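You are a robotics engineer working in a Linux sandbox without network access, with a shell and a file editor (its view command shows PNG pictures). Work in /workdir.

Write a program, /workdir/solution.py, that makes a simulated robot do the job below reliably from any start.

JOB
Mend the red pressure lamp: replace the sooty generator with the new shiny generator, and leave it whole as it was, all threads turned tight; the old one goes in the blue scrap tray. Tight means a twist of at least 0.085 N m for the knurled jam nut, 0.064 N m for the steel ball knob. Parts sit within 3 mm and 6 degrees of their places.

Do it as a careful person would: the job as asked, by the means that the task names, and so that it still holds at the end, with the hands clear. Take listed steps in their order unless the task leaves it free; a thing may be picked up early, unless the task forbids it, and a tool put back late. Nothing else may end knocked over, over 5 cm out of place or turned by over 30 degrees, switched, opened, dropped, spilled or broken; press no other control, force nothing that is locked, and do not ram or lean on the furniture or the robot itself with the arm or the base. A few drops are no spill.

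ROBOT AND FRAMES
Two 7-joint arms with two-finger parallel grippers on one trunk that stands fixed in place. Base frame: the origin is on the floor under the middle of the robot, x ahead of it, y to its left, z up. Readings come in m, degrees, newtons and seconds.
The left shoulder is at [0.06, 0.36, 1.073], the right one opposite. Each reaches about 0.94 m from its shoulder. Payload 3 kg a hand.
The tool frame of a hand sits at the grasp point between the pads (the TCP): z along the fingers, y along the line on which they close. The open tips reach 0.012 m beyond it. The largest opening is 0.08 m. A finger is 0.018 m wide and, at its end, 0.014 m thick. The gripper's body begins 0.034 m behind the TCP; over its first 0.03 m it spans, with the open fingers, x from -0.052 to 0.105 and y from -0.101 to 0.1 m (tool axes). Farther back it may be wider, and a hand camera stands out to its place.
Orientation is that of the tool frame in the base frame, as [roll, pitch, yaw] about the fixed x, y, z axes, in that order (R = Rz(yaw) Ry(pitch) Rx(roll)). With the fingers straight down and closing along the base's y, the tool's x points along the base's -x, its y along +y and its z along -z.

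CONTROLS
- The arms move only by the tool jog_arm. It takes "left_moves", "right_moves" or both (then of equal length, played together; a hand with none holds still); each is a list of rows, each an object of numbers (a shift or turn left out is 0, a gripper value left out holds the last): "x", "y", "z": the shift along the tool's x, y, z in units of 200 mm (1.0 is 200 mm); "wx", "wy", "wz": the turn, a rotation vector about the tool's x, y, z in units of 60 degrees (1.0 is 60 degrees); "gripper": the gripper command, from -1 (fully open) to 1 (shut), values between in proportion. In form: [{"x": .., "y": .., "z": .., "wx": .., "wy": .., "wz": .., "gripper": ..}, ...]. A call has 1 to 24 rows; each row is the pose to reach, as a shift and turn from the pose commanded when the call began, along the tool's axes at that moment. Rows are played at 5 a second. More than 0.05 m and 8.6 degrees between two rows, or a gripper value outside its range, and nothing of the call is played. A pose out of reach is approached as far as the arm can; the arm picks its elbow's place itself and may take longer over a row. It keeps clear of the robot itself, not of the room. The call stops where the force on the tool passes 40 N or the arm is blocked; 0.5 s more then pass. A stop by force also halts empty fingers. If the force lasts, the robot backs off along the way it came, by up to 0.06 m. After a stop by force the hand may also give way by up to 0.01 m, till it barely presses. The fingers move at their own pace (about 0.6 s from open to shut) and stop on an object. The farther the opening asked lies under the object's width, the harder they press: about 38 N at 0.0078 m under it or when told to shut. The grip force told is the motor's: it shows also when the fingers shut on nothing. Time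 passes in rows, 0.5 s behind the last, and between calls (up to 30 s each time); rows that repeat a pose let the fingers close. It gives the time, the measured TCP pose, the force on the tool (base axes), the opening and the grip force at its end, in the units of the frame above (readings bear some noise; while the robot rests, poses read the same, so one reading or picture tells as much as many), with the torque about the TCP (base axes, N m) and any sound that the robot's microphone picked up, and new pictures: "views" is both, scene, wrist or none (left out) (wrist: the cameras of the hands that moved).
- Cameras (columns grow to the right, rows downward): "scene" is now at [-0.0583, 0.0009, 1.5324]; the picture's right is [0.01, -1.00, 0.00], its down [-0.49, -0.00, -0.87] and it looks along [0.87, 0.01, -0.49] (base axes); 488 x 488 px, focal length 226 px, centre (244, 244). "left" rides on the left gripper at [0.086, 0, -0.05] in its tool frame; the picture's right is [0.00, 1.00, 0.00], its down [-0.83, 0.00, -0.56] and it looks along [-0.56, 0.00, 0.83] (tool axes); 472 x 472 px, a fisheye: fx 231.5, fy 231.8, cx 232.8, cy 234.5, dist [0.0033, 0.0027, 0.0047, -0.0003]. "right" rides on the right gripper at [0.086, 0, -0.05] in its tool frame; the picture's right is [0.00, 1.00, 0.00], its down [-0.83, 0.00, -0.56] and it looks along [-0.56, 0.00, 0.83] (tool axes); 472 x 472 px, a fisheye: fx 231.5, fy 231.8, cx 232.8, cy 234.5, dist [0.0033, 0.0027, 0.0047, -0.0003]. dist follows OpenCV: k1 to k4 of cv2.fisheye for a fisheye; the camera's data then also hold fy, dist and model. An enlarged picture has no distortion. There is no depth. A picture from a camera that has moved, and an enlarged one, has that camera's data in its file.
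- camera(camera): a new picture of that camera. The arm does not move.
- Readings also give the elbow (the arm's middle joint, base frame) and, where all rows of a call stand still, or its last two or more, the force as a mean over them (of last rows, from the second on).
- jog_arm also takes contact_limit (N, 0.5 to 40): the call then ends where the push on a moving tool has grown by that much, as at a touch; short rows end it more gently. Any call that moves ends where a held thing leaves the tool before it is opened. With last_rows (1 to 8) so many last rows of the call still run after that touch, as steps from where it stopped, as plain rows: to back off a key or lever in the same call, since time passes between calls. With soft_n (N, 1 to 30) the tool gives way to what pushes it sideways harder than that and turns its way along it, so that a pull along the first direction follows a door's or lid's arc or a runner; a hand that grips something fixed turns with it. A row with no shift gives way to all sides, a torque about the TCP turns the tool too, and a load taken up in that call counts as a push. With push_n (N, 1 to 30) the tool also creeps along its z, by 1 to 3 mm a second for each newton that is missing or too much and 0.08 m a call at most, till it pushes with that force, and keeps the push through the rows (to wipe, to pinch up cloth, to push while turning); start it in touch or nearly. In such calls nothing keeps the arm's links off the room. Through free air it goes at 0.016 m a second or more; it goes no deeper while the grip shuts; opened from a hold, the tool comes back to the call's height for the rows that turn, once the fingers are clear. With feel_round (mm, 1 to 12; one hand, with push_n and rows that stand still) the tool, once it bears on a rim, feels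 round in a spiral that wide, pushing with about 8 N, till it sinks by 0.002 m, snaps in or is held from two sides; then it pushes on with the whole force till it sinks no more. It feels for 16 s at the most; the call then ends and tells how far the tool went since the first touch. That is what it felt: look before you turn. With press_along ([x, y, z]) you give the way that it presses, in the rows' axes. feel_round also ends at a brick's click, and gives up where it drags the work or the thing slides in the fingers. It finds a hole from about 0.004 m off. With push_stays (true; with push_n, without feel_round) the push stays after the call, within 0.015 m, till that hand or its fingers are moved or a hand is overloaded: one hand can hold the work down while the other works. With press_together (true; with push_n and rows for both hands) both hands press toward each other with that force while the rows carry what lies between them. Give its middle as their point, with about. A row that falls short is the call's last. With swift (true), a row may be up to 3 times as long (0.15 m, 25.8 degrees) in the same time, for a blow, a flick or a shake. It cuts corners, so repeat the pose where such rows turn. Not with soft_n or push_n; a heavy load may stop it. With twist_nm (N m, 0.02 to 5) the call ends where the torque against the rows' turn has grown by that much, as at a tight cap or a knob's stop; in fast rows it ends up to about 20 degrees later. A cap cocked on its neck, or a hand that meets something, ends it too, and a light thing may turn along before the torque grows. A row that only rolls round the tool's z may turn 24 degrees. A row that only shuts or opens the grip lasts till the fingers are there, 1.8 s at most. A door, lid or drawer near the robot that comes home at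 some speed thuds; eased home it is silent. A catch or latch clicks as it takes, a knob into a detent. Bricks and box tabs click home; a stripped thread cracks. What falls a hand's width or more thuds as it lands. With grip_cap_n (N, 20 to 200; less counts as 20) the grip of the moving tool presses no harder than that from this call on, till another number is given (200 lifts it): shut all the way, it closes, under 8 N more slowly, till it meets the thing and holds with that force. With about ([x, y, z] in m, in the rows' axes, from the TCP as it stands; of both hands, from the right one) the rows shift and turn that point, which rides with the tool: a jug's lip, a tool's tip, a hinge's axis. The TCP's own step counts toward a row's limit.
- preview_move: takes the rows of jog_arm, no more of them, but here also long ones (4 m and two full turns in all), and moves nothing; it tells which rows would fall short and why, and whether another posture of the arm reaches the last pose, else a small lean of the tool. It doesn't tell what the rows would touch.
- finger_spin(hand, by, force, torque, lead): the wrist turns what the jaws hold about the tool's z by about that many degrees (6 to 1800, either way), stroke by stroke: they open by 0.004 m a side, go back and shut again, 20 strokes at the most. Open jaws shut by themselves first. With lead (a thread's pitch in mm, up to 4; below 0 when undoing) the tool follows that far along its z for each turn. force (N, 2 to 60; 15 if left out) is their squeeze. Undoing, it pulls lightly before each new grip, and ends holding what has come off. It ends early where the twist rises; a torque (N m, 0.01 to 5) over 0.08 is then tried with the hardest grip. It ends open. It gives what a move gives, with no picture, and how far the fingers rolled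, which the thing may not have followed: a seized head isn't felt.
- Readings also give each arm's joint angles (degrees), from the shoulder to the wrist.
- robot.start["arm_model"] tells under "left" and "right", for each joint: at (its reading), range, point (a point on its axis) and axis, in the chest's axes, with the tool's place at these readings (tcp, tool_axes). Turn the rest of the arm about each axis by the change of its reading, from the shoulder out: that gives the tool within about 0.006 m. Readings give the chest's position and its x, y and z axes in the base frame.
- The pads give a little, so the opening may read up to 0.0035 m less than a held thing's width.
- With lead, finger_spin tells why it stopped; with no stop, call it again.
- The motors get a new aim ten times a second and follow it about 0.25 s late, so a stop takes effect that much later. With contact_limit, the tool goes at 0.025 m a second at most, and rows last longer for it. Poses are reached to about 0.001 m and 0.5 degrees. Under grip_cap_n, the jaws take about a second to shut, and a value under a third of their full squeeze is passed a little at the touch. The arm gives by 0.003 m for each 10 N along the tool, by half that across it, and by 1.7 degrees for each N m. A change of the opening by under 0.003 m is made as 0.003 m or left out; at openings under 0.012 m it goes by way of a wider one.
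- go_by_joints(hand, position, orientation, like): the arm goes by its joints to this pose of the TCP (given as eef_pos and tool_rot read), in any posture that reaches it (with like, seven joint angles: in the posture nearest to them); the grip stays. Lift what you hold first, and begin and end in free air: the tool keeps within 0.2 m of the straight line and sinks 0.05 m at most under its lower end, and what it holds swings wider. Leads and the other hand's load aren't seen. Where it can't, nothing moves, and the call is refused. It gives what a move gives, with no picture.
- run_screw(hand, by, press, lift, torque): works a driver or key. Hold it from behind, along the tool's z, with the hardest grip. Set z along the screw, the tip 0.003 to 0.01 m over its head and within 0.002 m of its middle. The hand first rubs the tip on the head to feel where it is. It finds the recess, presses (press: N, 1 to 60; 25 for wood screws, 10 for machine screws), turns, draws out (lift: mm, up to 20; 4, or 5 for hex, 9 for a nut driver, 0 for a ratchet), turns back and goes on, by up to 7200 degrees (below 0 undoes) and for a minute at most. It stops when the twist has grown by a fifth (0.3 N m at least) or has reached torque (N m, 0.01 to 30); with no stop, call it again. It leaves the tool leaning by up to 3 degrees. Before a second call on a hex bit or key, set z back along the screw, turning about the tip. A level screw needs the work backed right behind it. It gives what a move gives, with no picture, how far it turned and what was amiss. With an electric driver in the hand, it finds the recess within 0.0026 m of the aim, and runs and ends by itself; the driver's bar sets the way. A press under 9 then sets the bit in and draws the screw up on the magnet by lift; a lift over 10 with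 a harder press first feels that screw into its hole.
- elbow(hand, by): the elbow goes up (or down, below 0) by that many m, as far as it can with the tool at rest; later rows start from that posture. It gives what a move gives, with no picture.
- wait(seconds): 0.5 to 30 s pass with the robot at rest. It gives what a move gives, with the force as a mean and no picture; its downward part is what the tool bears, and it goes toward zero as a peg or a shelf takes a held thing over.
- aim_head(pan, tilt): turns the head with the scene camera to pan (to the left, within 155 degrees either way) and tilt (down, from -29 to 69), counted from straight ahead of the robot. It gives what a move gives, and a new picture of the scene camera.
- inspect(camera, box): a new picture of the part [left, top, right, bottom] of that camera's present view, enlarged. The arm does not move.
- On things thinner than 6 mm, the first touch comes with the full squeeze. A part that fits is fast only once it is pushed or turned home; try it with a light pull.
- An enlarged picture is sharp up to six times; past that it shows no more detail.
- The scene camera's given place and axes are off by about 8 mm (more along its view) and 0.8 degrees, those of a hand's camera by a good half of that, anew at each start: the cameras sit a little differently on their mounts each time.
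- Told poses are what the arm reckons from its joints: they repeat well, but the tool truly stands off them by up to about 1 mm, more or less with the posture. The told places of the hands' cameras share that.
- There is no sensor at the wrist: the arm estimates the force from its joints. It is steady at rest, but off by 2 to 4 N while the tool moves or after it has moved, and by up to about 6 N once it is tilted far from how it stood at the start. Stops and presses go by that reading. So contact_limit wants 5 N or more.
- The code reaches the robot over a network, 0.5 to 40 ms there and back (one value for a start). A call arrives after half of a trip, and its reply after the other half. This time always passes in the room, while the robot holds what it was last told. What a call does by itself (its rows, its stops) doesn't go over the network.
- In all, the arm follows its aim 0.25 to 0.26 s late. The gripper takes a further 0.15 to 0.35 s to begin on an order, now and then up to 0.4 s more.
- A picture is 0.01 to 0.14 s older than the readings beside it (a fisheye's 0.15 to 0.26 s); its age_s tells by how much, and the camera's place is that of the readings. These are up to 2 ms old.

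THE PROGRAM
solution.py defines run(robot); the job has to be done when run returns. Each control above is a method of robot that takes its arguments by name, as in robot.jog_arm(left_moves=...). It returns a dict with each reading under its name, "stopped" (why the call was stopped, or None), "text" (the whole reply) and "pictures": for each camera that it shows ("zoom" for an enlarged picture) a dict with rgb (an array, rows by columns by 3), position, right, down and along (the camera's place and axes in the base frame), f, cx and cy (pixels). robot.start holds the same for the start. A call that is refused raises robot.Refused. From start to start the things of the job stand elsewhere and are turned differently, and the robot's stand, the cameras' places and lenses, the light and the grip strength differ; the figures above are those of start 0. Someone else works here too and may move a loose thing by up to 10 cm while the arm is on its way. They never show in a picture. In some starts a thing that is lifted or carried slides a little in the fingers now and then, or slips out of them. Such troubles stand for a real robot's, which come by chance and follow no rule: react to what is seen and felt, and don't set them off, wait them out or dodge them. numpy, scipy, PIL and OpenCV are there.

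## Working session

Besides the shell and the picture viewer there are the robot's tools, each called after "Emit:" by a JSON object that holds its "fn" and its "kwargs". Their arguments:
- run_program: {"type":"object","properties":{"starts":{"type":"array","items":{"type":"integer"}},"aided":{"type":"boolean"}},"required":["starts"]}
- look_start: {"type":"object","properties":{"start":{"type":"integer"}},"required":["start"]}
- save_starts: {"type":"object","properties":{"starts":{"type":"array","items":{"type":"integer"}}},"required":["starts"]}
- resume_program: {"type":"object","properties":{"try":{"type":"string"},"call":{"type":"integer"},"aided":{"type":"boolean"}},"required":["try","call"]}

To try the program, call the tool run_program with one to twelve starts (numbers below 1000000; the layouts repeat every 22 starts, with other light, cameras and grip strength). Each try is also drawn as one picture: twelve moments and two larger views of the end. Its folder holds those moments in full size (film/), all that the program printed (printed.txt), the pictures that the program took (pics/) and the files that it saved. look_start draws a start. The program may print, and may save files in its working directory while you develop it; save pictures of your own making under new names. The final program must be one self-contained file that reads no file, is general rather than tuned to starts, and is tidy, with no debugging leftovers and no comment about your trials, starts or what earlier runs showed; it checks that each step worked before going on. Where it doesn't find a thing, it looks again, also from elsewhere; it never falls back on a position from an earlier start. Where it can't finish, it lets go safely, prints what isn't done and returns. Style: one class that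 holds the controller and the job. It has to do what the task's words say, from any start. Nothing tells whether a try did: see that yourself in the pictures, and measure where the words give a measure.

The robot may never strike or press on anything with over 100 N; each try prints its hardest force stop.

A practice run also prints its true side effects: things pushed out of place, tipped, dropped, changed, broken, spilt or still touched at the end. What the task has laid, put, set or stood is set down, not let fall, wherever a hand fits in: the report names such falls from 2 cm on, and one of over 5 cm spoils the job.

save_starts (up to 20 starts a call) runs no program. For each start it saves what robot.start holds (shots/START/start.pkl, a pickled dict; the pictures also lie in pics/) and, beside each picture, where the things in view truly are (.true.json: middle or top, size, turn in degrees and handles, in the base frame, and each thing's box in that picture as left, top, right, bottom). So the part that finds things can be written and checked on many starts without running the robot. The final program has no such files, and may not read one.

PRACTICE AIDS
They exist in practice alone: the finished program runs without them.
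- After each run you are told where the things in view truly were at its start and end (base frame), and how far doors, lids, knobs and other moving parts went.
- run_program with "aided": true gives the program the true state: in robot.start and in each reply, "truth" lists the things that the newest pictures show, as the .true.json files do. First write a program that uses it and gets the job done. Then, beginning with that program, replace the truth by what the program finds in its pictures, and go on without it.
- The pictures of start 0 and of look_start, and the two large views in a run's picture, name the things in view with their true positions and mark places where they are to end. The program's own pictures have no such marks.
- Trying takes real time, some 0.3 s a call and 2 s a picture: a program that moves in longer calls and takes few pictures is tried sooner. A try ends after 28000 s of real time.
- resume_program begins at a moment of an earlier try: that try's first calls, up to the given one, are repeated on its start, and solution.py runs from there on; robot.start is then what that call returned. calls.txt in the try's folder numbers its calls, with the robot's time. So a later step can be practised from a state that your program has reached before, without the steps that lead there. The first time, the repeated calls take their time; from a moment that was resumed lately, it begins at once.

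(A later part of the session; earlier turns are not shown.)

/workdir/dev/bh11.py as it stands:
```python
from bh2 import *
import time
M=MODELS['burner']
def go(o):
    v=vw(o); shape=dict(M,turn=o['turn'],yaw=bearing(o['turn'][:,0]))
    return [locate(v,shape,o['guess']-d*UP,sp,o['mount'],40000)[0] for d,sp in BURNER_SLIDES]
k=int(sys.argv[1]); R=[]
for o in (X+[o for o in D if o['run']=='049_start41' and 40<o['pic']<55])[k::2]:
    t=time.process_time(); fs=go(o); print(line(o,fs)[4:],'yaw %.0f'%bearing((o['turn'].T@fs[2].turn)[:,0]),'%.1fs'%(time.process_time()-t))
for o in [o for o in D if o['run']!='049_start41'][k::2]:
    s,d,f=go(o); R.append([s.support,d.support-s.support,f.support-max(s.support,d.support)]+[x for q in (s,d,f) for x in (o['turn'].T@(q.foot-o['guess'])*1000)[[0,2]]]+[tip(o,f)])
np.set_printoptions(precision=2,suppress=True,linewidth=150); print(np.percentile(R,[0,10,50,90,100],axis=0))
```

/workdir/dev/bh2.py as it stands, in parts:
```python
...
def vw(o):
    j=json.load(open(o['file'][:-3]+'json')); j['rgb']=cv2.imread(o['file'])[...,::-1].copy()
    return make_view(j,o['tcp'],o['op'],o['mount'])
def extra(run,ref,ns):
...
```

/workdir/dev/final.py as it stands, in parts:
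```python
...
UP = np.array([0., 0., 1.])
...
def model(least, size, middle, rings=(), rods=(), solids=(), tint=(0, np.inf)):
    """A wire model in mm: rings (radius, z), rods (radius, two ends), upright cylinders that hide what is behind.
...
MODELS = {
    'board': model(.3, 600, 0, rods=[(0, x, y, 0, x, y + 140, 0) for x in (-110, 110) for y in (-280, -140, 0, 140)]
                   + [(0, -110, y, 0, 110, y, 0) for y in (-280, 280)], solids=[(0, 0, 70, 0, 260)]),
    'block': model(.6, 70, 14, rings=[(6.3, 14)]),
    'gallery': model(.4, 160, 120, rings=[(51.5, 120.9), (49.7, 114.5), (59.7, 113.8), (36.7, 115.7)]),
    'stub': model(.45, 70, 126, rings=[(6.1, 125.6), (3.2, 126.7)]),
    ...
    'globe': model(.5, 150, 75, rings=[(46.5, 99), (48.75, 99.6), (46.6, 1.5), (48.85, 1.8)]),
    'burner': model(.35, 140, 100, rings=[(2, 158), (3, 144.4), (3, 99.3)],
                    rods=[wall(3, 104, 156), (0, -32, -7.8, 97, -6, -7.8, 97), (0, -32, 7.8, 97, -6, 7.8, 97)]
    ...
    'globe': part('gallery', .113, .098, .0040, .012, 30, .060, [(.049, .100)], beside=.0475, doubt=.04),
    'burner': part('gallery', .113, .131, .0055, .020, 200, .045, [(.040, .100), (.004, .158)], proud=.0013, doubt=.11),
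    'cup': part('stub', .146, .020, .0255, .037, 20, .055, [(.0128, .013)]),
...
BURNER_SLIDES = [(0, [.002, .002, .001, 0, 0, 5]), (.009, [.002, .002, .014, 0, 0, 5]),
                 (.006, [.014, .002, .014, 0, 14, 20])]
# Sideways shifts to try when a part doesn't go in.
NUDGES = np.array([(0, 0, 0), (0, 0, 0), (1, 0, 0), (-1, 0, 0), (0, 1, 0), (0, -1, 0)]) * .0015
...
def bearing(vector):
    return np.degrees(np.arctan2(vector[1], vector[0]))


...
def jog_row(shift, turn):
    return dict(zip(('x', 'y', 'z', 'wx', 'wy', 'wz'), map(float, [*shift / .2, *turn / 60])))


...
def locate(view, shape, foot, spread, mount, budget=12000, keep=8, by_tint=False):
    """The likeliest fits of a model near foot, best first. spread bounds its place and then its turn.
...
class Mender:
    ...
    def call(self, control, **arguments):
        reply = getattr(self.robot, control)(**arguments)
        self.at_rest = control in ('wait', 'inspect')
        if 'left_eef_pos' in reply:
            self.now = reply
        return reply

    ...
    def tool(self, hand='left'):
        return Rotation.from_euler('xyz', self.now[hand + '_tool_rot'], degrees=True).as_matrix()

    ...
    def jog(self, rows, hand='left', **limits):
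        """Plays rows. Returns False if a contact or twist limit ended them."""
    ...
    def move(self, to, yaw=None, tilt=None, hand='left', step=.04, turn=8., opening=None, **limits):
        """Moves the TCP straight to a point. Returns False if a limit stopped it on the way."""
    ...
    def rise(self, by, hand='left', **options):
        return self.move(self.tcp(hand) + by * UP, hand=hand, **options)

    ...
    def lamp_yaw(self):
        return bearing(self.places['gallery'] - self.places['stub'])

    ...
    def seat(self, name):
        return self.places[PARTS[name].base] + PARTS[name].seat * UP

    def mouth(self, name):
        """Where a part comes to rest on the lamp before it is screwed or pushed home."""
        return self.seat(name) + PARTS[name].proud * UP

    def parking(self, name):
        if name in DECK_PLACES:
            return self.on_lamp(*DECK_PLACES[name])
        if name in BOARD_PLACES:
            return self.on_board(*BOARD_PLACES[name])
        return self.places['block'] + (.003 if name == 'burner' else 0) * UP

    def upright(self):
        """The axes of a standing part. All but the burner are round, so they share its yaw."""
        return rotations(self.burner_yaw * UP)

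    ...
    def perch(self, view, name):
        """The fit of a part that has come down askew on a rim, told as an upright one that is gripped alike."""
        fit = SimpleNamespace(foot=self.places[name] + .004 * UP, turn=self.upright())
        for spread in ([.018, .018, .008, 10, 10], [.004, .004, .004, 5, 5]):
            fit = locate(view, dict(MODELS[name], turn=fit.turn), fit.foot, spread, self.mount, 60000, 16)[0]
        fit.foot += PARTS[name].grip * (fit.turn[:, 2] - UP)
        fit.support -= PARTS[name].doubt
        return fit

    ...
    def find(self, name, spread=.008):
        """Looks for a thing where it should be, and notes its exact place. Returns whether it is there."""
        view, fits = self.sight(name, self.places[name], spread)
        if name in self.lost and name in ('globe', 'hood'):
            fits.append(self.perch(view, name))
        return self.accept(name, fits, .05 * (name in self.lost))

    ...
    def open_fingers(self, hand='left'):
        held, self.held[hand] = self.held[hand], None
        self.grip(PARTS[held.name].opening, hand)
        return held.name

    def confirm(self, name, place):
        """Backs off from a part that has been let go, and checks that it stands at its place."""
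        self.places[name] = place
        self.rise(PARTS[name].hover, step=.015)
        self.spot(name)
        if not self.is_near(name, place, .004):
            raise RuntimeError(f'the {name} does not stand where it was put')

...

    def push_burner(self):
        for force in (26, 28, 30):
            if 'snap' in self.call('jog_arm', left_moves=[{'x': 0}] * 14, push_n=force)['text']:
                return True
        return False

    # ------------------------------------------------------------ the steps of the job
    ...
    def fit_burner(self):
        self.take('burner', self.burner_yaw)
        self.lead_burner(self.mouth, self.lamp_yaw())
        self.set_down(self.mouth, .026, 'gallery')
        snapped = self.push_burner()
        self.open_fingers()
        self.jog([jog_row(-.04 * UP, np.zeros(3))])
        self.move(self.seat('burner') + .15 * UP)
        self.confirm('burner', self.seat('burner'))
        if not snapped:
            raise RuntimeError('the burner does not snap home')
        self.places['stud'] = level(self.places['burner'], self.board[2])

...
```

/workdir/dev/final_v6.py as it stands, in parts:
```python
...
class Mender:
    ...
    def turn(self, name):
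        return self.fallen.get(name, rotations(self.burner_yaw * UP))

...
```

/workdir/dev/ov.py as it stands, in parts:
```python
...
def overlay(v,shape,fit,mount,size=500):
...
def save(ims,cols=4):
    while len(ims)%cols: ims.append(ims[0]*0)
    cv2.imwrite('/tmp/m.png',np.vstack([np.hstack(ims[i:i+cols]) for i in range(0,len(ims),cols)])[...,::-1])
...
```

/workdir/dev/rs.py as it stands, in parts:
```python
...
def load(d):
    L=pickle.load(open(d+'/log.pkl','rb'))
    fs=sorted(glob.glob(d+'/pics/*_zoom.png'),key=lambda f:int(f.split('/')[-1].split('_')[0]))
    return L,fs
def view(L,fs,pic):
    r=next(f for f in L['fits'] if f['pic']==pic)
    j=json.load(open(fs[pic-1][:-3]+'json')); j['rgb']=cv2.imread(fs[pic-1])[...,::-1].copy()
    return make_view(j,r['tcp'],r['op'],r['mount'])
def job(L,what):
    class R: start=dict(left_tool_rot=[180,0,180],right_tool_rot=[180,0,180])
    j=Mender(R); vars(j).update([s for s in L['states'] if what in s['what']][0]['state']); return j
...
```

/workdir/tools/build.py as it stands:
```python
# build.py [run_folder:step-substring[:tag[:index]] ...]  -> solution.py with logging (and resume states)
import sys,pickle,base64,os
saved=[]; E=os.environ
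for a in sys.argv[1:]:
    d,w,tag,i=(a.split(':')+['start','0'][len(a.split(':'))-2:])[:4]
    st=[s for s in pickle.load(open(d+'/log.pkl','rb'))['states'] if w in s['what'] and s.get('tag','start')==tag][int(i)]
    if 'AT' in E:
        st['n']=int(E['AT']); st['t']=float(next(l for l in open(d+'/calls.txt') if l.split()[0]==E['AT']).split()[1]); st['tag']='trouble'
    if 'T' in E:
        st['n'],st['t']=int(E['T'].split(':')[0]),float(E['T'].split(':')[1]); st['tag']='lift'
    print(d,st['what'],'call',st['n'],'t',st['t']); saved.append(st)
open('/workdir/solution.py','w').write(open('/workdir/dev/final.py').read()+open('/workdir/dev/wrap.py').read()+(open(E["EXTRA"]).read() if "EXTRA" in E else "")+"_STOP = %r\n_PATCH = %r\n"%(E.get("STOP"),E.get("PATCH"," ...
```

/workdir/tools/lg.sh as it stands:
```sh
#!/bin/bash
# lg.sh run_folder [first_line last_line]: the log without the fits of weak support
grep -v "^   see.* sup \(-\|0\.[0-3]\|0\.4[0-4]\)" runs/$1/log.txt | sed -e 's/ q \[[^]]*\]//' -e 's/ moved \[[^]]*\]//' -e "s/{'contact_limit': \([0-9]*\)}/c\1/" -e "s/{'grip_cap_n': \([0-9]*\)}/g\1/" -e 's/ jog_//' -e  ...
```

View /tmp/m.png

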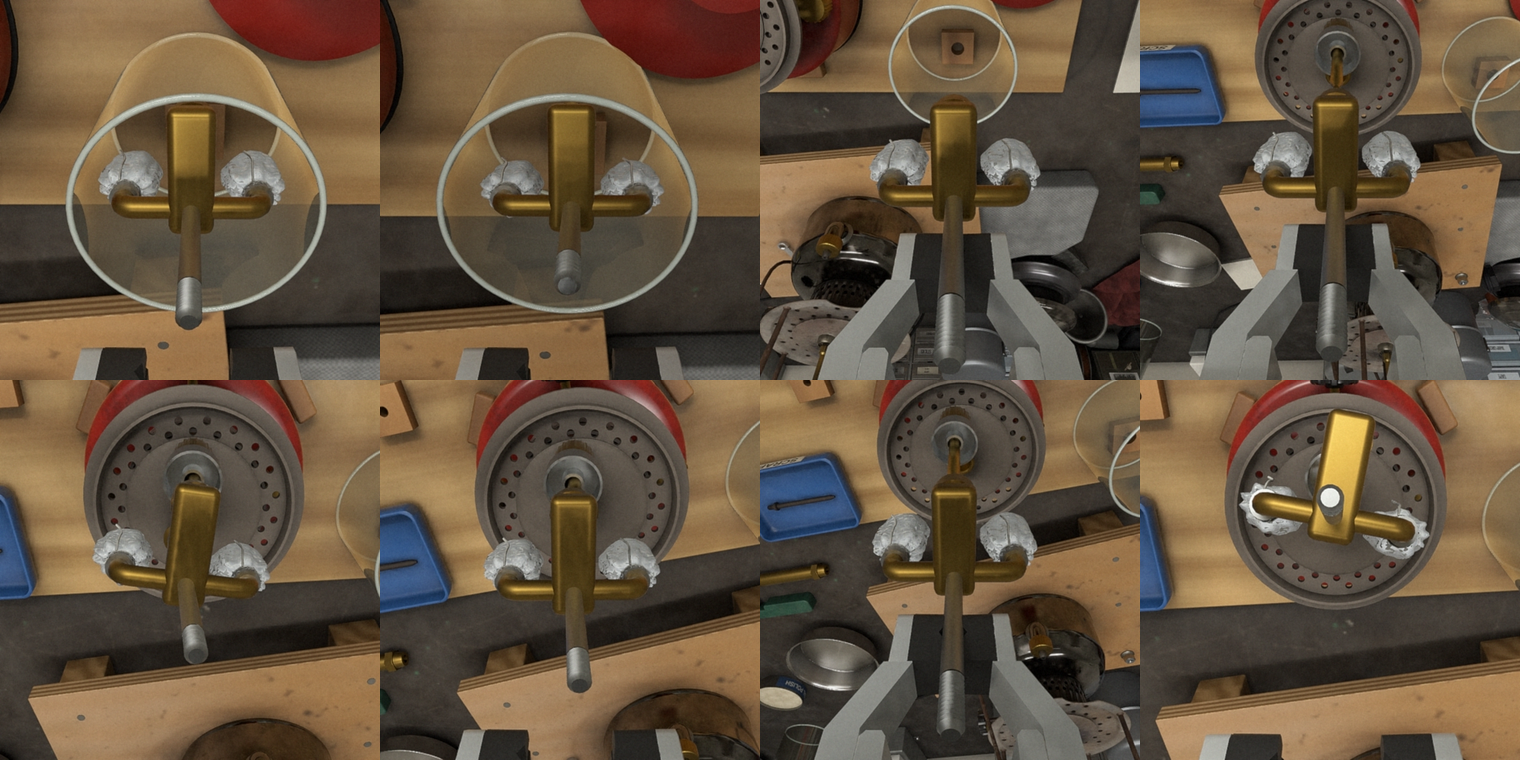

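```bash
cd /workdir; cat dev/rs.py | head -40; cat > dev/bp1.py <<'E'
from bh2 import *
import time
L,fs=load('runs/051_start48'); j=job(L,'fit the burner'); M=MODELS['burner']
P=extra('050_start48','051_start48',[580,583,590,593,620,623,676,681])
ims=[]
for o in P:
    o['op']=.02; v=vw(o)
    at=j.parking('burner') if o['pic']<600 else j.mouth('burner')
    j.burner_yaw=j.board_yaw if o['pic']<600 else j.lamp_yaw()
    up=locate(v,dict(M,turn=j.upright()),at,[.008,.008,0,0,0,40],o['mount'])[0]
    t=time.process_time()
    fit=SimpleNamespace(foot=at+.004*UP,turn=j.upright())
    for spread in eval(sys.argv[1]):
        fit=locate(v,dict(M,turn=fit.turn),fit.foot,spread,o['mount'],60000,16)[0]
    print(o['pic'],'upright %.2f'%up.support,np.round((up.foot-at)*1000),'perch %.2f'%fit.support,np.round((fit.foot-at)*1000),'lean %.0f az %.0f yaw %.0f'%(np.degrees(np.arccos(fit.turn[2,2])),bearing(fit.turn[:,2]),bearing(fit.turn[:,0])),'grip',np.round((fit.foot+.131*fit.turn[:,2]-at)*1000),'%.1fs'%(time.process_time()-t))
    ims.append(overlay(v,M,fit,o['mount'],380))
save(ims,4)
E
cd dev; OMP_NUM_THREADS=1 python3 bp1.py "[[.018,.018,.008,10,10],[.004,.004,.004,5,5]]"; OMP_NUM_THREADS=1 python3 bp1.py "[[.028,.028,.008,12,12,15],[.006,.006,.006,8,8,8]]"
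```

```text
import sys,pickle,json,glob,time
sys.path.insert(0,'/workdir/dev')
import numpy as np, cv2, final as F
from final import *
def load(d):
    L=pickle.load(open(d+'/log.pkl','rb'))
    fs=sorted(glob.glob(d+'/pics/*_zoom.png'),key=lambda f:int(f.split('/')[-1].split('_')[0]))
    return L,fs
def view(L,fs,pic):
    r=next(f for f in L['fits'] if f['pic']==pic)
    j=json.load(open(fs[pic-1][:-3]+'json')); j['rgb']=cv2.imread(fs[pic-1])[...,::-1].copy()
    return make_view(j,r['tcp'],r['op'],r['mount'])
def job(L,what):
    class R: start=dict(left_tool_rot=[180,0,180],right_tool_rot=[180,0,180])
    j=Mender(R); vars(j).update([s for s in L['states'] if what in s['what']][0]['state']); return j
if __name__=='__main__':
    L,fs=load('runs/041_start18'); j=job(L,'tighten the jam')
    j.fallen['nut']=np.eye(3)
    for pic in (50,55,60,69):
        v=view(L,fs,pic); j.look=lambda *a:v
        t=time.process_time(); _,fits=j.sight('nut',j.on_board(0,-.06,0),.13,80000); tubes=j.tubes('nut')
        print(pic,'cpu %.1f'%(time.process_time()-t),[(np.round((f.middle-j.board)*1000).astype(int).tolist(),round(lean(f.turn)),round(bearing(f.turn[:,2])),round(float(f.support),2)) for f in fits if gap(f.middle[None],tubes)>0 and has_tint(v,MODELS['nut'],f,j.mount)][:4])
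    for pic in (51,56,61,71):
        v=view(L,fs,pic); j.look=lambda *a:v
        t=time.process_time(); _,fits=j.sight('nut',j.on_board(-.025,-.115,0),.008)
        print(pic,'cpu %.1f'%(time.process_time()-t),[(np.round((f.middle-j.board)*1000).astype(int).tolist(),round(lean(f.turn)),round(bearing(f.turn[:,2])),round(float(f.support),2)) for f in fits][:5])Traceback (most recent call last):
  File "/workdir/dev/bp1.py", line 3, in <module>
    L,fs=load('runs/051_start48'); j=job(L,'fit the burner'); M=MODELS['burner']
         ~~~~^^^^^^^^^^^^^^^^^^^^
  File "/workdir/dev/rs.py", line 6, in load
    L=pickle.load(open(d+'/log.pkl','rb'))
                  ~~~~^^^^^^^^^^^^^^^^^^^
FileNotFoundError: [Errno 2] No such file or directory: 'runs/051_start48/log.pkl'
Traceback (most recent call last):
  File "/workdir/dev/bp1.py", line 3, in <module>
    L,fs=load('runs/051_start48'); j=job(L,'fit the burner'); M=MODELS['burner']
         ~~~~^^^^^^^^^^^^^^^^^^^^
  File "/workdir/dev/rs.py", line 6, in load
    L=pickle.load(open(d+'/log.pkl','rb'))
                  ~~~~^^^^^^^^^^^^^^^^^^^
FileNotFoundError: [Errno 2] No such file or directory: 'runs/051_start48/log.pkl'
```

View /tmp/m.png

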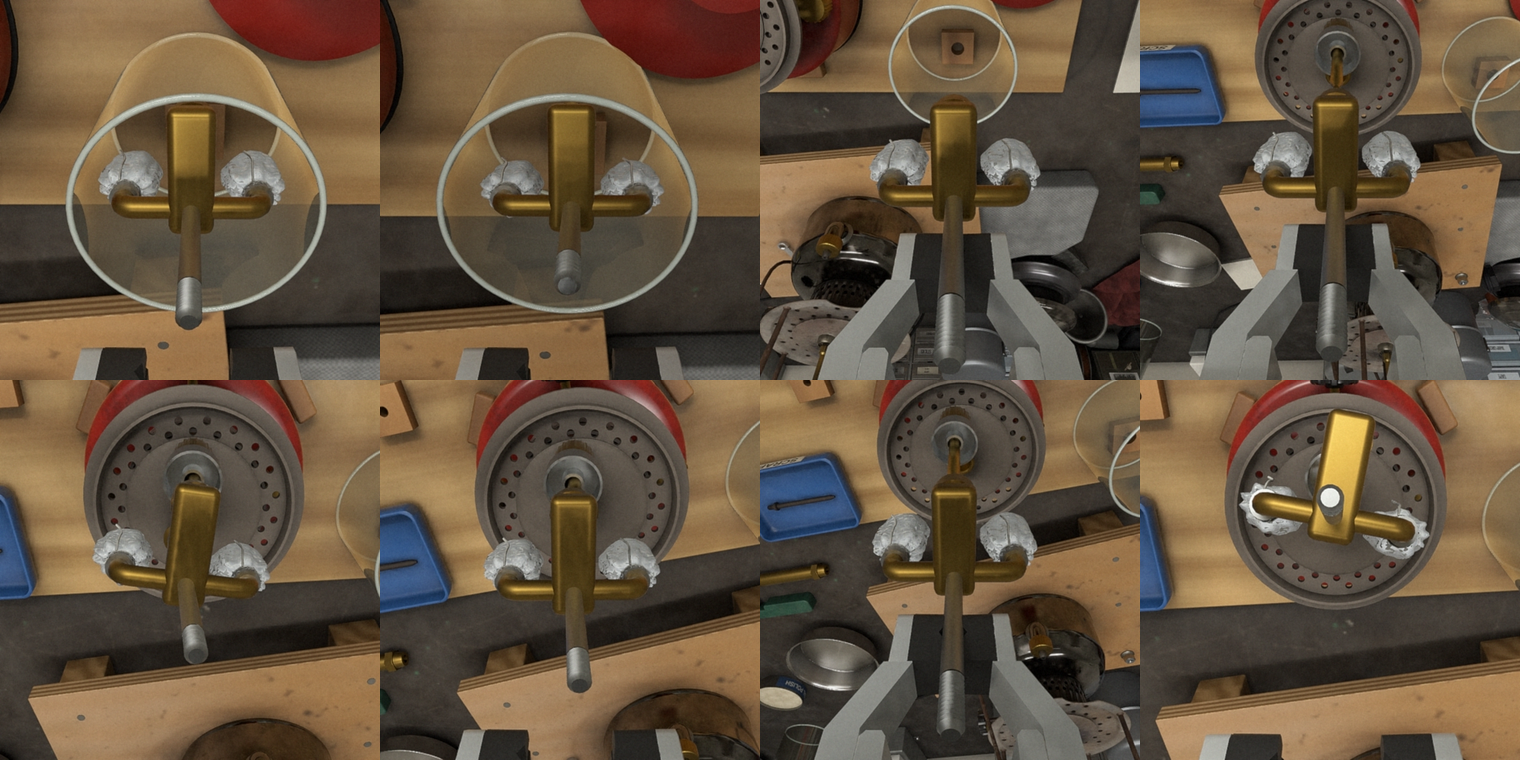

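```bash
cd /workdir/dev; sed -i "s#load('runs/#load('/workdir/runs/#" bp1.py; OMP_NUM_THREADS=1 python3 bp1.py "[[.018,.018,.008,10,10],[.004,.004,.004,5,5]]"; OMP_NUM_THREADS=1 python3 bp1.py "[[.028,.028,.008,12,12,15],[.006,.006,.006,8,8,8]]"
```

```text
580 upright 0.45 [-5. -0. -0.] perch 0.78 [ 5. -1. 10.] lean 9 az 180 yaw 0 grip [-16.  -1. 139.] 3.7s
583 upright 0.41 [-5. -1.  0.] perch 0.79 [ 5. -1.  9.] lean 9 az 180 yaw 0 grip [-16.  -0. 139.] 3.0s
590 upright 0.41 [-6. -1.  0.] perch 0.66 [ 6. -1.  4.] lean 13 az -179 yaw 0 grip [-24.  -2. 132.] 2.9s
593 upright 0.23 [-8. -1.  0.] perch 0.71 [ 8. -1.  9.] lean 16 az -180 yaw 0 grip [-29.  -1. 135.] 2.5s
620 upright 0.29 [-6. -2.  0.] perch 0.43 [  9. -10.   4.] lean 12 az 157 yaw 0 grip [-15.   1. 132.] 3.7s
623 upright 0.36 [-6. -2.  0.] perch 0.51 [  7. -10.   0.] lean 10 az 153 yaw 0 grip [-13.   0. 129.] 3.0s
676 upright 0.09 [-1. -0.  0.] perch 0.20 [-5.  5. 11.] lean 13 az -81 yaw 0 grip [ -1. -24. 138.] 3.2s
681 upright 0.12 [-5.  0.  0.] perch 0.31 [-7.  4.  4.] lean 8 az -164 yaw -0 grip [-24.  -1. 134.] 2.8s
580 upright 0.45 [-5. -0. -0.] perch 0.80 [ 5. -1. 10.] lean 9 az 179 yaw -0 grip [-16.  -1. 139.] 3.3s
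583 upright 0.41 [-5. -1.  0.] perch 0.80 [ 5. -1.  9.] lean 9 az 179 yaw -0 grip [-16.  -0. 139.] 4.1s
590 upright 0.41 [-6. -1.  0.] perch 0.63 [ 7. -0.  2.] lean 13 az -177 yaw 1 grip [-22.  -2. 130.] 4.2s
593 upright 0.23 [-8. -1.  0.] perch 0.70 [ 8. -1.  8.] lean 16 az 180 yaw 0 grip [-28.  -1. 134.] 3.3s
620 upright 0.29 [-6. -2.  0.] perch 0.76 [12. -9.  3.] lean 12 az 159 yaw -11 grip [-14.   0. 131.] 3.5s
623 upright 0.36 [-6. -2.  0.] perch 0.82 [12. -9.  2.] lean 12 az 158 yaw -12 grip [-14.   1. 130.] 3.3s
676 upright 0.09 [-1. -0.  0.] perch 0.49 [ -7. -26.   7.] lean 21 az 127 yaw -15 grip [-36.  12. 129.] 4.2s
681 upright 0.12 [-5.  0.  0.] perch 0.40 [-20.  -0.   4.] lean 7 az 123 yaw -22 grip [-29.  14. 134.] 3.4s
```

View /tmp/m.png

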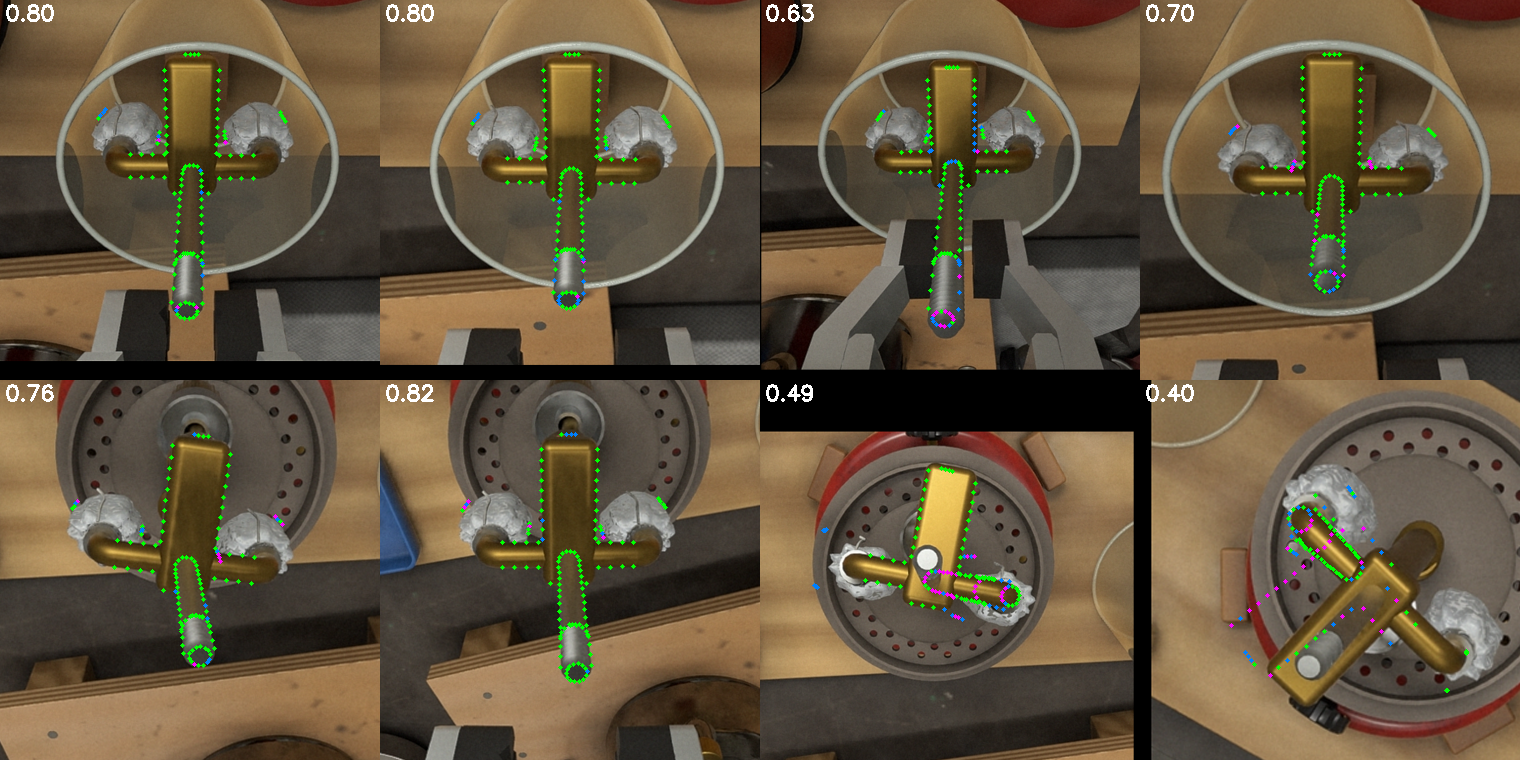

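```bash
cd /workdir/dev; cat > bs1.py <<'E'
from rs import *
import os
k=int(sys.argv[1]); M=MODELS['burner']; R=[]
runs=[d for d in sorted(glob.glob('/workdir/runs/04[4-9]_*')+glob.glob('/workdir/runs/051_*')) if os.path.exists(d+'/log.pkl')][k::2]
for d in runs:
    try: L,fs=load(d)
    except Exception as e: continue
    if not L['states'] or L['states'][0]['n']: continue
    for r in L['fits']:
        if r['name']=='burner' and not r['held'] and len(r['spread'])==6 and r['spread'][0]<.02 and r['spread'][5]==40:
            v=view(L,fs,r['pic'])
            f=locate(v,dict(M,turn=r['turn']),r['guess'],r['spread'],r['mount'],12000,9)[0]
            R.append([f.support,r['sup'],*((f.foot-r['foot'])[:2]*1000),*((f.foot-r['true'])[:2]*1000 if r['true'] is not None else (np.nan,np.nan)),*((r['foot']-r['true'])[:2]*1000 if r['true'] is not None else (np.nan,np.nan))])
            if f.support<.62: print(d[-12:],r['pic'],np.round(R[-1],2))
np.set_printoptions(precision=2,suppress=True,linewidth=150); print(len(R)); print(np.nanpercentile(R,[0,5,50,95,100],axis=0))
E
(OMP_NUM_THREADS=1 python3 bs1.py 0 > /tmp/a0 2>&1 &  OMP_NUM_THREADS=1 python3 bs1.py 1 > /tmp/a1 2>&1; wait); cat /tmp/a0 /tmp/a1
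```

```text
/049_start41 28 [ 0.46  0.52 -0.55  0.09   nan   nan   nan   nan]
/049_start41 29 [0.33 0.36 0.01 0.01  nan  nan  nan  nan]
/049_start41 30 [0.37 0.39 0.02 0.1   nan  nan  nan  nan]
/049_start41 32 [ 0.3   0.3  -0.52  0.34   nan   nan   nan   nan]
/049_start41 33 [ 0.3   0.29  0.17 -0.7    nan   nan   nan   nan]
/049_start41 34 [0.24 0.25 0.93 6.48  nan  nan  nan  nan]
/049_start41 36 [ 0.31  0.37  2.61 -0.03   nan   nan   nan   nan]
/049_start41 37 [  0.27   0.31  -0.98 -13.65    nan    nan    nan    nan]
/049_start41 38 [ 0.39  0.34 -0.14 -0.92   nan   nan   nan   nan]
/049_start41 40 [ 0.29  0.29 -0.06 -0.57   nan   nan   nan   nan]
/049_start41 41 [ 0.29  0.32 -0.04 -1.42   nan   nan   nan   nan]
/049_start41 42 [ 0.29  0.28  0.05 -1.75   nan   nan   nan   nan]
/049_start41 43 [ 0.45  0.4   6.37 -0.01   nan   nan   nan   nan]
78
[[  0.24   0.25  -0.98 -13.65  -0.31  -1.44  -0.37  -1.43]
 [  0.29   0.3   -0.07  -0.73  -0.14  -1.38  -0.33  -1.37]
 [  0.76   0.75   0.17  -0.01   0.57   0.04   0.41   0.04]
 [  0.8    0.79   0.44   0.03   1.04   0.62   0.86   0.62]
 [  0.81   0.8    6.37   6.48   1.2    0.96   0.9    0.97]]
61
[[ 0.71  0.69 -0.05 -0.03 -0.14 -0.89 -0.23 -0.9 ]
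 [ 0.73  0.72  0.02 -0.02  0.   -0.78 -0.22 -0.79]
 [ 0.76  0.75  0.19 -0.01  0.66  0.51  0.44  0.5 ]
 [ 0.78  0.78  0.38  0.01  1.2   1.21  1.05  1.21]
 [ 0.8   0.79  0.44  0.01  1.33  1.25  1.14  1.26]]
```

```bash
cd /workdir; python3 - <<'E'
s=open('dev/final.py').read()
def rep(a,b):
    global s
    assert s.count(a)==1,a
    s=s.replace(a,b)
rep("'burner': model(.35, 140, 100,","'burner': model(.5, 140, 100,")
rep("proud=.0013, doubt=.11)","proud=.0013, doubt=.08)")
rep("(.006, [.014, .002, .014, 0, 14, 20])]\n","""(.006, [.016, .002, .014, 0, 17, 20])]
# The spreads, coarse and then fine, within which a part that has slipped from the fingers may stand askew.
ON_RIM = [[.018, .018, .008, 10, 10], [.004, .004, .004, 5, 5]]
PERCHES = {'globe': ON_RIM, 'hood': ON_RIM, 'burner': [[.028, .028, .008, 12, 12, 15], [.006, .006, .006, 8, 8, 8]]}
""")
rep("has come down askew on a rim, told","has come down askew, told")
rep("for spread in ([.018, .018, .008, 10, 10], [.004, .004, .004, 5, 5]):","for spread in PERCHES[name]:")
rep("if name in self.lost and name in ('globe', 'hood'):","if name in self.lost and name in PERCHES:")
rep('''    def push_burner(self):
        for force in (26, 28, 30):
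            if 'snap' in self.call('jog_arm', left_moves=[{'x': 0}] * 14, push_n=force)['text']:
                return True
        return False
''','''    def push_burner(self):
        """Pushes the held burner down, ever harder, and eases off if that fails. Returns whether it has snapped in."""
        down = (self.tool().T @ -UP).tolist()
        return any('snap' in self.call('jog_arm', left_moves=[{'x': 0}] * 14, push_n=force, press_along=down)['text']
                   for force in (26, 28, 30, 6))
''')
rep('''        snapped = self.push_burner()
        self.open_fingers()
        self.jog([jog_row(-.04 * UP, np.zeros(3))])
        self.move(self.seat('burner') + .15 * UP)
        self.confirm('burner', self.seat('burner'))
''','''        snapped = self.push_burner()
        if snapped or not self.rise(.01, step=.002, contact_limit=12):
            self.open_fingers()
            self.jog([jog_row(self.tool().T @ UP * .04, np.zeros(3))])
            self.move(self.seat('burner') + .15 * UP)
            self.confirm('burner', self.seat('burner'))
''')
open('dev/final.py','w').write(s)
E
cd dev; (OMP_NUM_THREADS=1 python3 bh11.py 0 > /tmp/a0 2>&1 &  OMP_NUM_THREADS=1 python3 bh11.py 1 > /tmp/a1 2>&1; wait); cat /tmp/a0 /tmp/a1 | cut -c1-170
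cat > bp2.py <<'E'
from ov import *
L,fs=load('/workdir/runs/049_start41'); j=job(L,'pull the burner'); ims=[]
for pic in (28,29,30,32,33,36,38,40,43):
    r=next(f for f in L['fits'] if f['pic']==pic)
    v=view(L,fs,pic); j.places['burner']=r['guess']; j.burner_yaw=bearing(r['turn'][:,0])
    f=j.perch(v,'burner'); print(pic,'%.2f'%f.support,np.round((f.foot-j.board)*1000),np.round((r['guess']-j.board)*1000),'lean %.0f'%np.degrees(np.arccos(f.turn[2,2])))
    f.foot-=.131*(f.turn[:,2]-UP); ims.append(overlay(v,MODELS['burner'],f,j.mount,300))
save(ims,5)
E
OMP_NUM_THREADS=1 python3 bp2.py
```

```text
start46 560 0.18 [-0.9, 0.2, -0.3] -0.0 | 0.69 [-1.0, 0.0, -17.3] 0.0 | 0.87 [1.7, -0.0, -11.5] -4.1 yaw 1 1.5s
start46 572 0.21 [-1.2, 0.2, -0.2] -0.0 | 0.66 [-1.2, -0.0, -17.2] 0.0 | 0.78 [2.3, 0.0, -11.1] -4.5 yaw 1 1.6s
start46 582 0.20 [-1.2, 0.2, -0.2] -0.0 | 0.63 [-1.1, -0.0, -17.3] 0.0 | 0.77 [2.7, 0.0, -11.5] -4.4 yaw 1 1.6s
start46 762 0.25 [-1.4, 0.4, -0.5] 0.0 | 0.58 [0.1, 0.0, -11.7] 0.0 | 0.81 [6.3, -0.1, -11.2] -6.1 yaw -1 1.6s
start48 601 0.39 [1.3, 0.0, 0.3] -0.0 | 0.44 [-0.7, 0.1, 3.4] 0.0 | 0.79 [22.1, -0.1, 9.7] -15.8 yaw -0 1.5s
start48 640 0.30 [0.5, 0.8, 0.2] -0.0 | 0.35 [0.3, 0.2, -0.3] -0.0 | 0.78 [19.8, 0.0, 1.8] -12.0 yaw -0 1.3s
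start48 655 0.37 [-0.0, -0.0, 0.1] 0.0 | 0.39 [1.1, 0.2, -1.5] 0.0 | 0.77 [20.5, 0.1, 2.4] -12.5 yaw -0 1.2s
start41 44 0.21 [1.1, 0.2, 0.2] -0.0 | 0.26 [0.4, 0.6, 2.6] -0.0 | 0.73 [11.7, -2.0, 0.9] -2.6 yaw -11 1.1s
start41 47 0.45 [1.3, -1.2, 0.4] -0.0 | 0.45 [0.7, -1.2, 1.2] -0.0 | 0.78 [13.6, -1.9, -3.2] -4.2 yaw -7 1.2s
start41 50 0.52 [0.8, -0.5, 0.2] -0.0 | 0.50 [1.0, 0.0, -0.8] -0.0 | 0.74 [10.6, 0.4, -4.8] -2.8 yaw -3 1.3s
[[ 0.73 -0.02 -0.06 -0.68 -0.51 -0.74 -1.45 -1.8  -1.98 -2.86]
 [ 0.76 -0.   -0.02 -0.42 -0.27 -0.1  -0.7  -0.91 -1.22 -0.97]
 [ 0.8   0.01 -0.   -0.15  0.09  0.36 -0.38  0.77  0.18 -0.67]
 [ 0.83  0.04  0.02  0.38  0.28  0.62  0.03  1.45  0.59  1.23]
 [ 0.85  0.07  0.06  0.76  0.34  0.82  0.65  5.78  0.85  1.68]]
start46 566 0.19 [-0.8, -0.4, -0.3] 0.0 | 0.62 [-0.4, 0.2, -18.6] 0.0 | 0.78 [2.3, 0.0, -11.6] -4.3 yaw 1 1.6s
start46 576 0.21 [0.0, -1.4, -0.1] -0.0 | 0.64 [-1.0, 0.1, -17.4] 0.0 | 0.81 [2.1, 0.0, -11.6] -4.2 yaw 1 1.6s
start46 695 0.27 [-1.4, -0.4, -0.4] 0.0 | 0.58 [-1.0, -0.1, -11.6] -0.0 | 0.84 [4.7, -0.1, -11.7] -5.3 yaw -1 1.6s
start46 767 0.35 [-1.6, 0.5, -0.6] -0.0 | 0.55 [0.8, -0.0, -19.2] 0.0 | 0.81 [6.6, -0.1, -11.1] -6.3 yaw -1 1.6s
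start48 606 0.38 [1.4, 0.2, 0.2] -0.0 | 0.42 [0.3, 0.2, 2.5] 0.0 | 0.79 [22.1, -0.0, 9.7] -15.8 yaw -0 1.4s
start48 646 0.41 [0.2, -0.1, 0.0] -0.0 | 0.41 [0.2, -0.1, -0.0] -0.0 | 0.77 [20.1, 0.1, 2.0] -12.2 yaw -0 1.2s
start48 663 0.37 [0.1, 0.0, 0.1] -0.0 | 0.39 [1.1, 0.1, -1.5] 0.0 | 0.77 [20.4, 0.1, 2.2] -12.4 yaw -0 1.3s
start41 45 0.26 [1.5, 0.2, 0.3] -0.0 | 0.32 [0.6, 0.3, 2.3] -0.0 | 0.74 [13.4, -2.3, 0.8] -3.5 yaw -12 1.2s
start41 48 0.50 [0.8, -0.6, 0.3] -0.0 | 0.49 [0.6, -0.6, 0.4] -0.0 | 0.70 [9.4, 0.0, -4.4] -2.1 yaw -4 1.3s
start41 51 0.74 [0.3, -0.2, 0.3] -0.0 | 0.73 [0.1, -0.2, 0.5] -0.0 | 0.73 [-0.3, -0.2, 0.3] 0.3 yaw -0 1.5s
[[ 0.68 -0.01 -0.05 -1.55 -0.81 -0.87 -1.76 -2.13 -1.83 -1.65]
 [ 0.78 -0.   -0.02 -0.13 -0.18 -0.3  -0.51 -0.45 -0.95 -1.07]
 [ 0.82  0.01  0.    0.17 -0.02  0.39 -0.22  0.86  0.31 -0.7 ]
 [ 0.86  0.02  0.02  0.42  0.3   0.64  0.6   1.89  0.73  1.13]
 [ 0.88  0.12  0.05  0.51  0.37  1.01  1.26  3.04  1.53  1.89]]
28 0.69 [ -9.  11. 115.] [  0.   0. 114.] lean 7
29 0.40 [ -4.  12. 120.] [ -6.   8. 114.] lean 14
30 0.66 [-11.  11. 117.] [ -6.   8. 114.] lean 7
32 0.26 [  -5. -157.    4.] [ -10. -166.    0.] lean 12
33 0.26 [  -4. -154.    2.] [ -10. -166.    0.] lean 11
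36 0.36 [ 10. -13.   3.] [-4. -1.  0.] lean 19
38 0.39 [-56.   5.   4.] [-64.   8.   0.] lean 4
40 0.25 [-71. 342.  -8.] [-71. 317. -12.] lean 8
43 0.58 [-11.   9. 118.] [ -6.   8. 114.] lean 7
```

View /tmp/m.png

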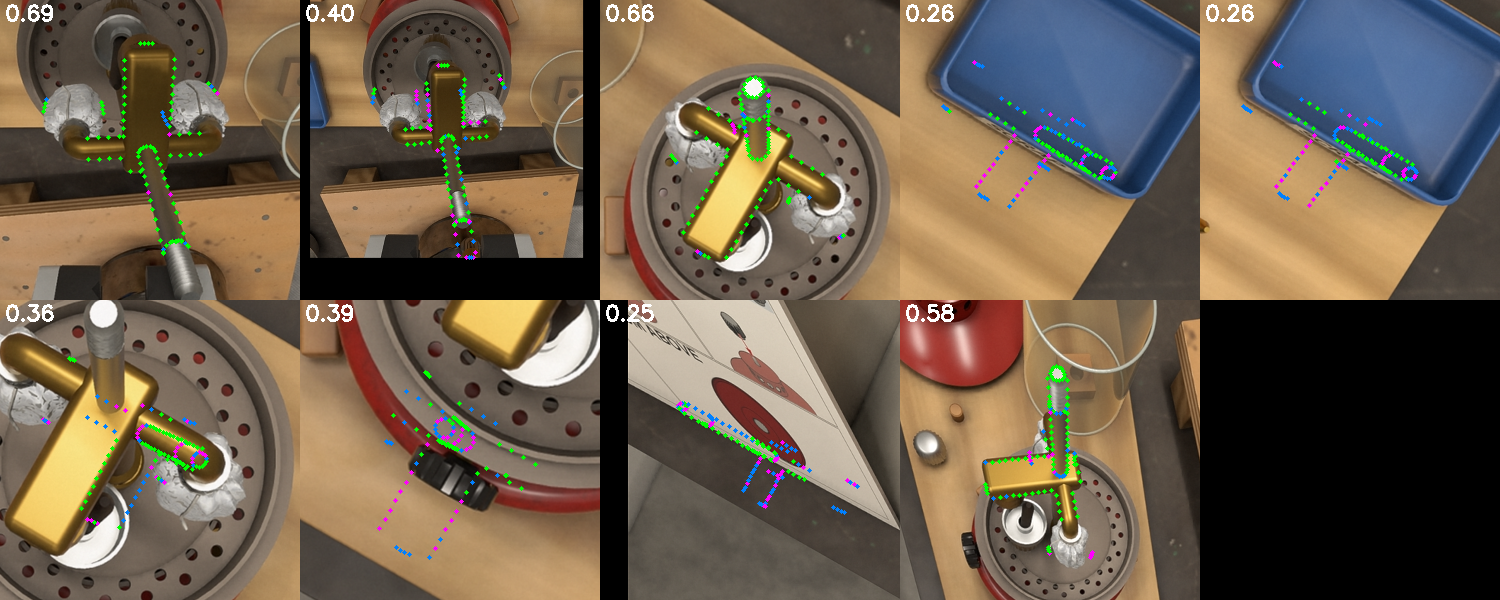

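```bash
cd /workdir; STOP="fit the globe" T=541:1007.6 PATCH="job.held['left']=None; job.lost.add('burner'); job.places['burner']=job.parking('burner'); job.recover()" python3 tools/build.py "runs/051_start48:fit the burner:lift"
```

```text
runs/051_start48 fit the burner call 541 t 1007.6
```

Emit:
{"fn": "resume_program", "kwargs": {"try": "050_start48", "call": 541, "aided": true}}

```text
start 48: the program ran to its end; ended at 1052 s after 32 calls; force stops 0; side effects: none; picture: runs/055_start48/film.png
truly, at the start (base frame, m): shiny generator middle [0.595, -0.025, 0.877], turned -90.0 degrees; preheater cup middle [0.628, 0.11, 0.984], turned -90.0 degrees; dusty glass globe middle [0.655, 0.11, 0.995], turned -90.0 degrees; red enamel hood middle [0.655, 0.11, 1.064], turned -90.0 degrees; knurled jam nut middle [0.628, 0.11, 0.963], turned -90.0 degrees; tarnished burner middle [0.642, 0.11, 1.024], turned -90.0 degrees; steel ball knob middle [0.655, 0.11, 1.103], turned -90.0 degrees; scrap top [0.71, -0.095, 0.836], turned -90.0 degrees
truly, at the end (base frame, m): shiny generator middle [0.627, 0.108, 0.989], turned -92.0 degrees; preheater cup middle [0.626, 0.108, 0.984], turned -94.0 degrees; dusty glass globe middle [0.71, 0.27, 0.882], turned -97.0 degrees; red enamel hood middle [0.608, 0.33, 0.858], turned -115.0 degrees; knurled jam nut middle [0.627, 0.108, 0.963], turned 32.0 degrees; tarnished burner middle [0.641, 0.107, 1.024], turned -90.0 degrees; steel ball knob middle [0.567, 0.213, 0.843], turned -174.0 degrees; sooty generator middle [0.716, -0.095, 0.84], turned 1.0 degrees; scrap top [0.71, -0.095, 0.836], turned -90.0 degrees; red lamp fount middle [0.653, 0.107, 0.896], turned -93.0 degrees;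 filler cap middle [0.863, 0.147, 0.968], turned -90.0 degrees; looped generator tube middle [0.93, 0.146, 1.069], turned -90.0 degrees; lantern mantle middle [0.951, 0.131, 1.088], turned -90.0 degrees; lantern mantle middle [0.951, 0.174, 1.089], turned -90.0 degrees; repair board middle [0.655, 0.11, 0.833], turned -90.0 degrees; fuel valve wheel middle [0.954, 0.074, 0.989], turned to 0.0 degrees (shut 0.0, open 180.0)
truly, parts that move: fuel valve wheel turns from 0 (shut) to 180 (open) degrees: 0 at the start, 0 to 0 on the way, 0 at the end; lantern bail turns from 0 (shut) to 160 (open) degrees: -0 at the start, -0 to -0 on the way, -0 at the end; pump plunger slides from 0 (shut) to 90 (open) mm: 0 at the start, 0 to 0 on the way, 0 at the end; generator jam nut turns from 0 (shut) to 1440 (open) degrees: 0 at the start, 0 to 0 on the way, 0 at the end
calls 573 t 1052.1
```

```bash
cd /workdir; tools/lg.sh 055_start48 1 80
```

```text
542 1008.7 l 1 g200 [54, 159, 163] 0 F [2, 0, 0] op 10.9 0 
===== fit the burner call 542 cpu 2
   see 544 pic 1 burner  [50, 159, 3] sup 0.47  yaw 0.1 err [3, 0, -4] true yaw 0.0 tilt 10
   see 544 pic 1 burner  [45, 148, 10] sup 0.48  yaw 0.3 err [-0, -10, 3] true yaw 0.0 tilt 10
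   see 544 pic 1 burner  [59, 158, 12] sup 0.81  yaw -0.3 err [13, 0, 4] true yaw 0.0 tilt 10
545 1015.0 l 4  [54, 160, 290] 0 F [0, 1, 2] op 10.9 0 
546 1016.2 l 1  [40, 158, 290] 0 F [1, 0, 0] op 19.9 0 
547 1017.4 l 3  [39, 158, 187] 0 F [1, 0, 2] op 19.9 0 
   see 549 pic 2 burner  [45, 159, 10] sup 0.47  yaw 0.3 err [-1, 0, 3] true yaw 0.0 tilt 10
   see 549 pic 2 burner  [43, 171, 11] sup 0.46  yaw 0.7 err [-3, 12, 4] true yaw 0.0 tilt 10
   see 549 pic 2 burner  [60, 158, 12] sup 0.80  yaw -0.2 err [13, 0, 4] true yaw 0.0 tilt 10
550 1022.9 l 1  [39, 159, 172] 0 F [1, 0, 1] op 19.9 0 
551 1024.7 l 1 c7 [39, 159, 141] 0 F [0, 2, 1] op 19.9 0 
552 1025.4 l 1  [39, 159, 141] 0 F [0, 2, 1] op 19.9 0 
553 1026.9 l 1 g200 [40, 159, 141] 0 F [1, 2, 1] op 5.6 41 
554 1028.8 l 7 c12 [39, 159, 172] 0 F [0, 0, -1] op 5.6 41 
555 1030.7 l 7  [39, 158, 272] 0 F [1, 0, 0] op 5.6 40 
   see 557 pic 3 burner held [58, 159, 142] sup 0.76  yaw -0.3 err [12, 0, 5] true yaw 0.0 tilt 10
558 1035.1 l 7  [28, 27, 271] 1 F [2, 0, 1] op 5.6 41 
559 1036.2 l 3  [-0, -3, 272] 1 F [2, 0, 0] op 5.6 41 
560 1036.9 l 1 c8 [-0, -2, 271] 1 F [2, 0, 0] op 5.6 41 
   see 562 pic 4 burner held [-0, -2, 139] sup 0.77  yaw -0.1 err [2, 0, 0] true yaw 0.0 tilt 2
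   see 562 pic 4 burner held [-0, -2, 139] sup 0.78  yaw -0.1 err [2, 0, 0] true yaw 0.0 tilt 2
   see 562 pic 4 burner held [2, -2, 141] sup 0.73  yaw -0.1 err [5, 0, 1] true yaw 0.0 tilt 2
   see 563 pic 5 gallery  [-1, -3, 0] sup 0.54   err [0, 0, 0] true yaw -3.0 tilt 0
564 1039.9 l 1 c10 [-1, -3, 271] 1 F [2, 1, 0] op 5.6 41 
565 1041.5 l 5 c6 [-1, -2, 253] 1 F [0, 0, 0] op 5.6 41 
566 1043.5 l 8 c5 [-1, -2, 244] 1 F [2, 0, 2] op 5.6 41 STOP 8 (left hand): the force on the tool changed by as much as was asked; the commanded pose 
567 1046.8 l 14 {'push_n': 26, 'press_along': [-0.14090123193758264, 0.0034558274819131837, 0.9900176261536389]} [-0, -3, 242] 1 F [2, 2, 25] op 5.6 4
   !! 567 heard: snap
568 1048.6 l 1 g200 [-0, -3, 242] 1 F [2, 0, 1] op 20.6 0 
569 1049.3 l 1  [-1, -3, 268] 1 F [1, 0, 2] op 20.6 0 
570 1050.0 l 1  [-1, -2, 263] 1 F [0, -1, 2] op 20.6 0 
571 1051.1 l 3  [-1, -3, 308] 1 F [2, 1, 1] op 20.6 0 
   see 573 pic 6 burner  [-0, -3, 113] sup 0.82  yaw -0.1 err [0, 0, 0] true yaw 0.0 tilt 0
```

```bash
cd /workdir; STOP="fit the globe" T=629:1115.6 PATCH="job.lead_burner=lambda *a,j=job:vars(j).pop('lead_burner'); job.set_down=lambda *a,j=job:vars(j).pop('set_down'); job.aims['left']=(job.heading('left'),0); job.burner_yaw=job.lamp_yaw()" python3 tools/build.py "runs/051_start48:fit the burner:lift"
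```

```text
runs/051_start48 fit the burner call 629 t 1115.6
```

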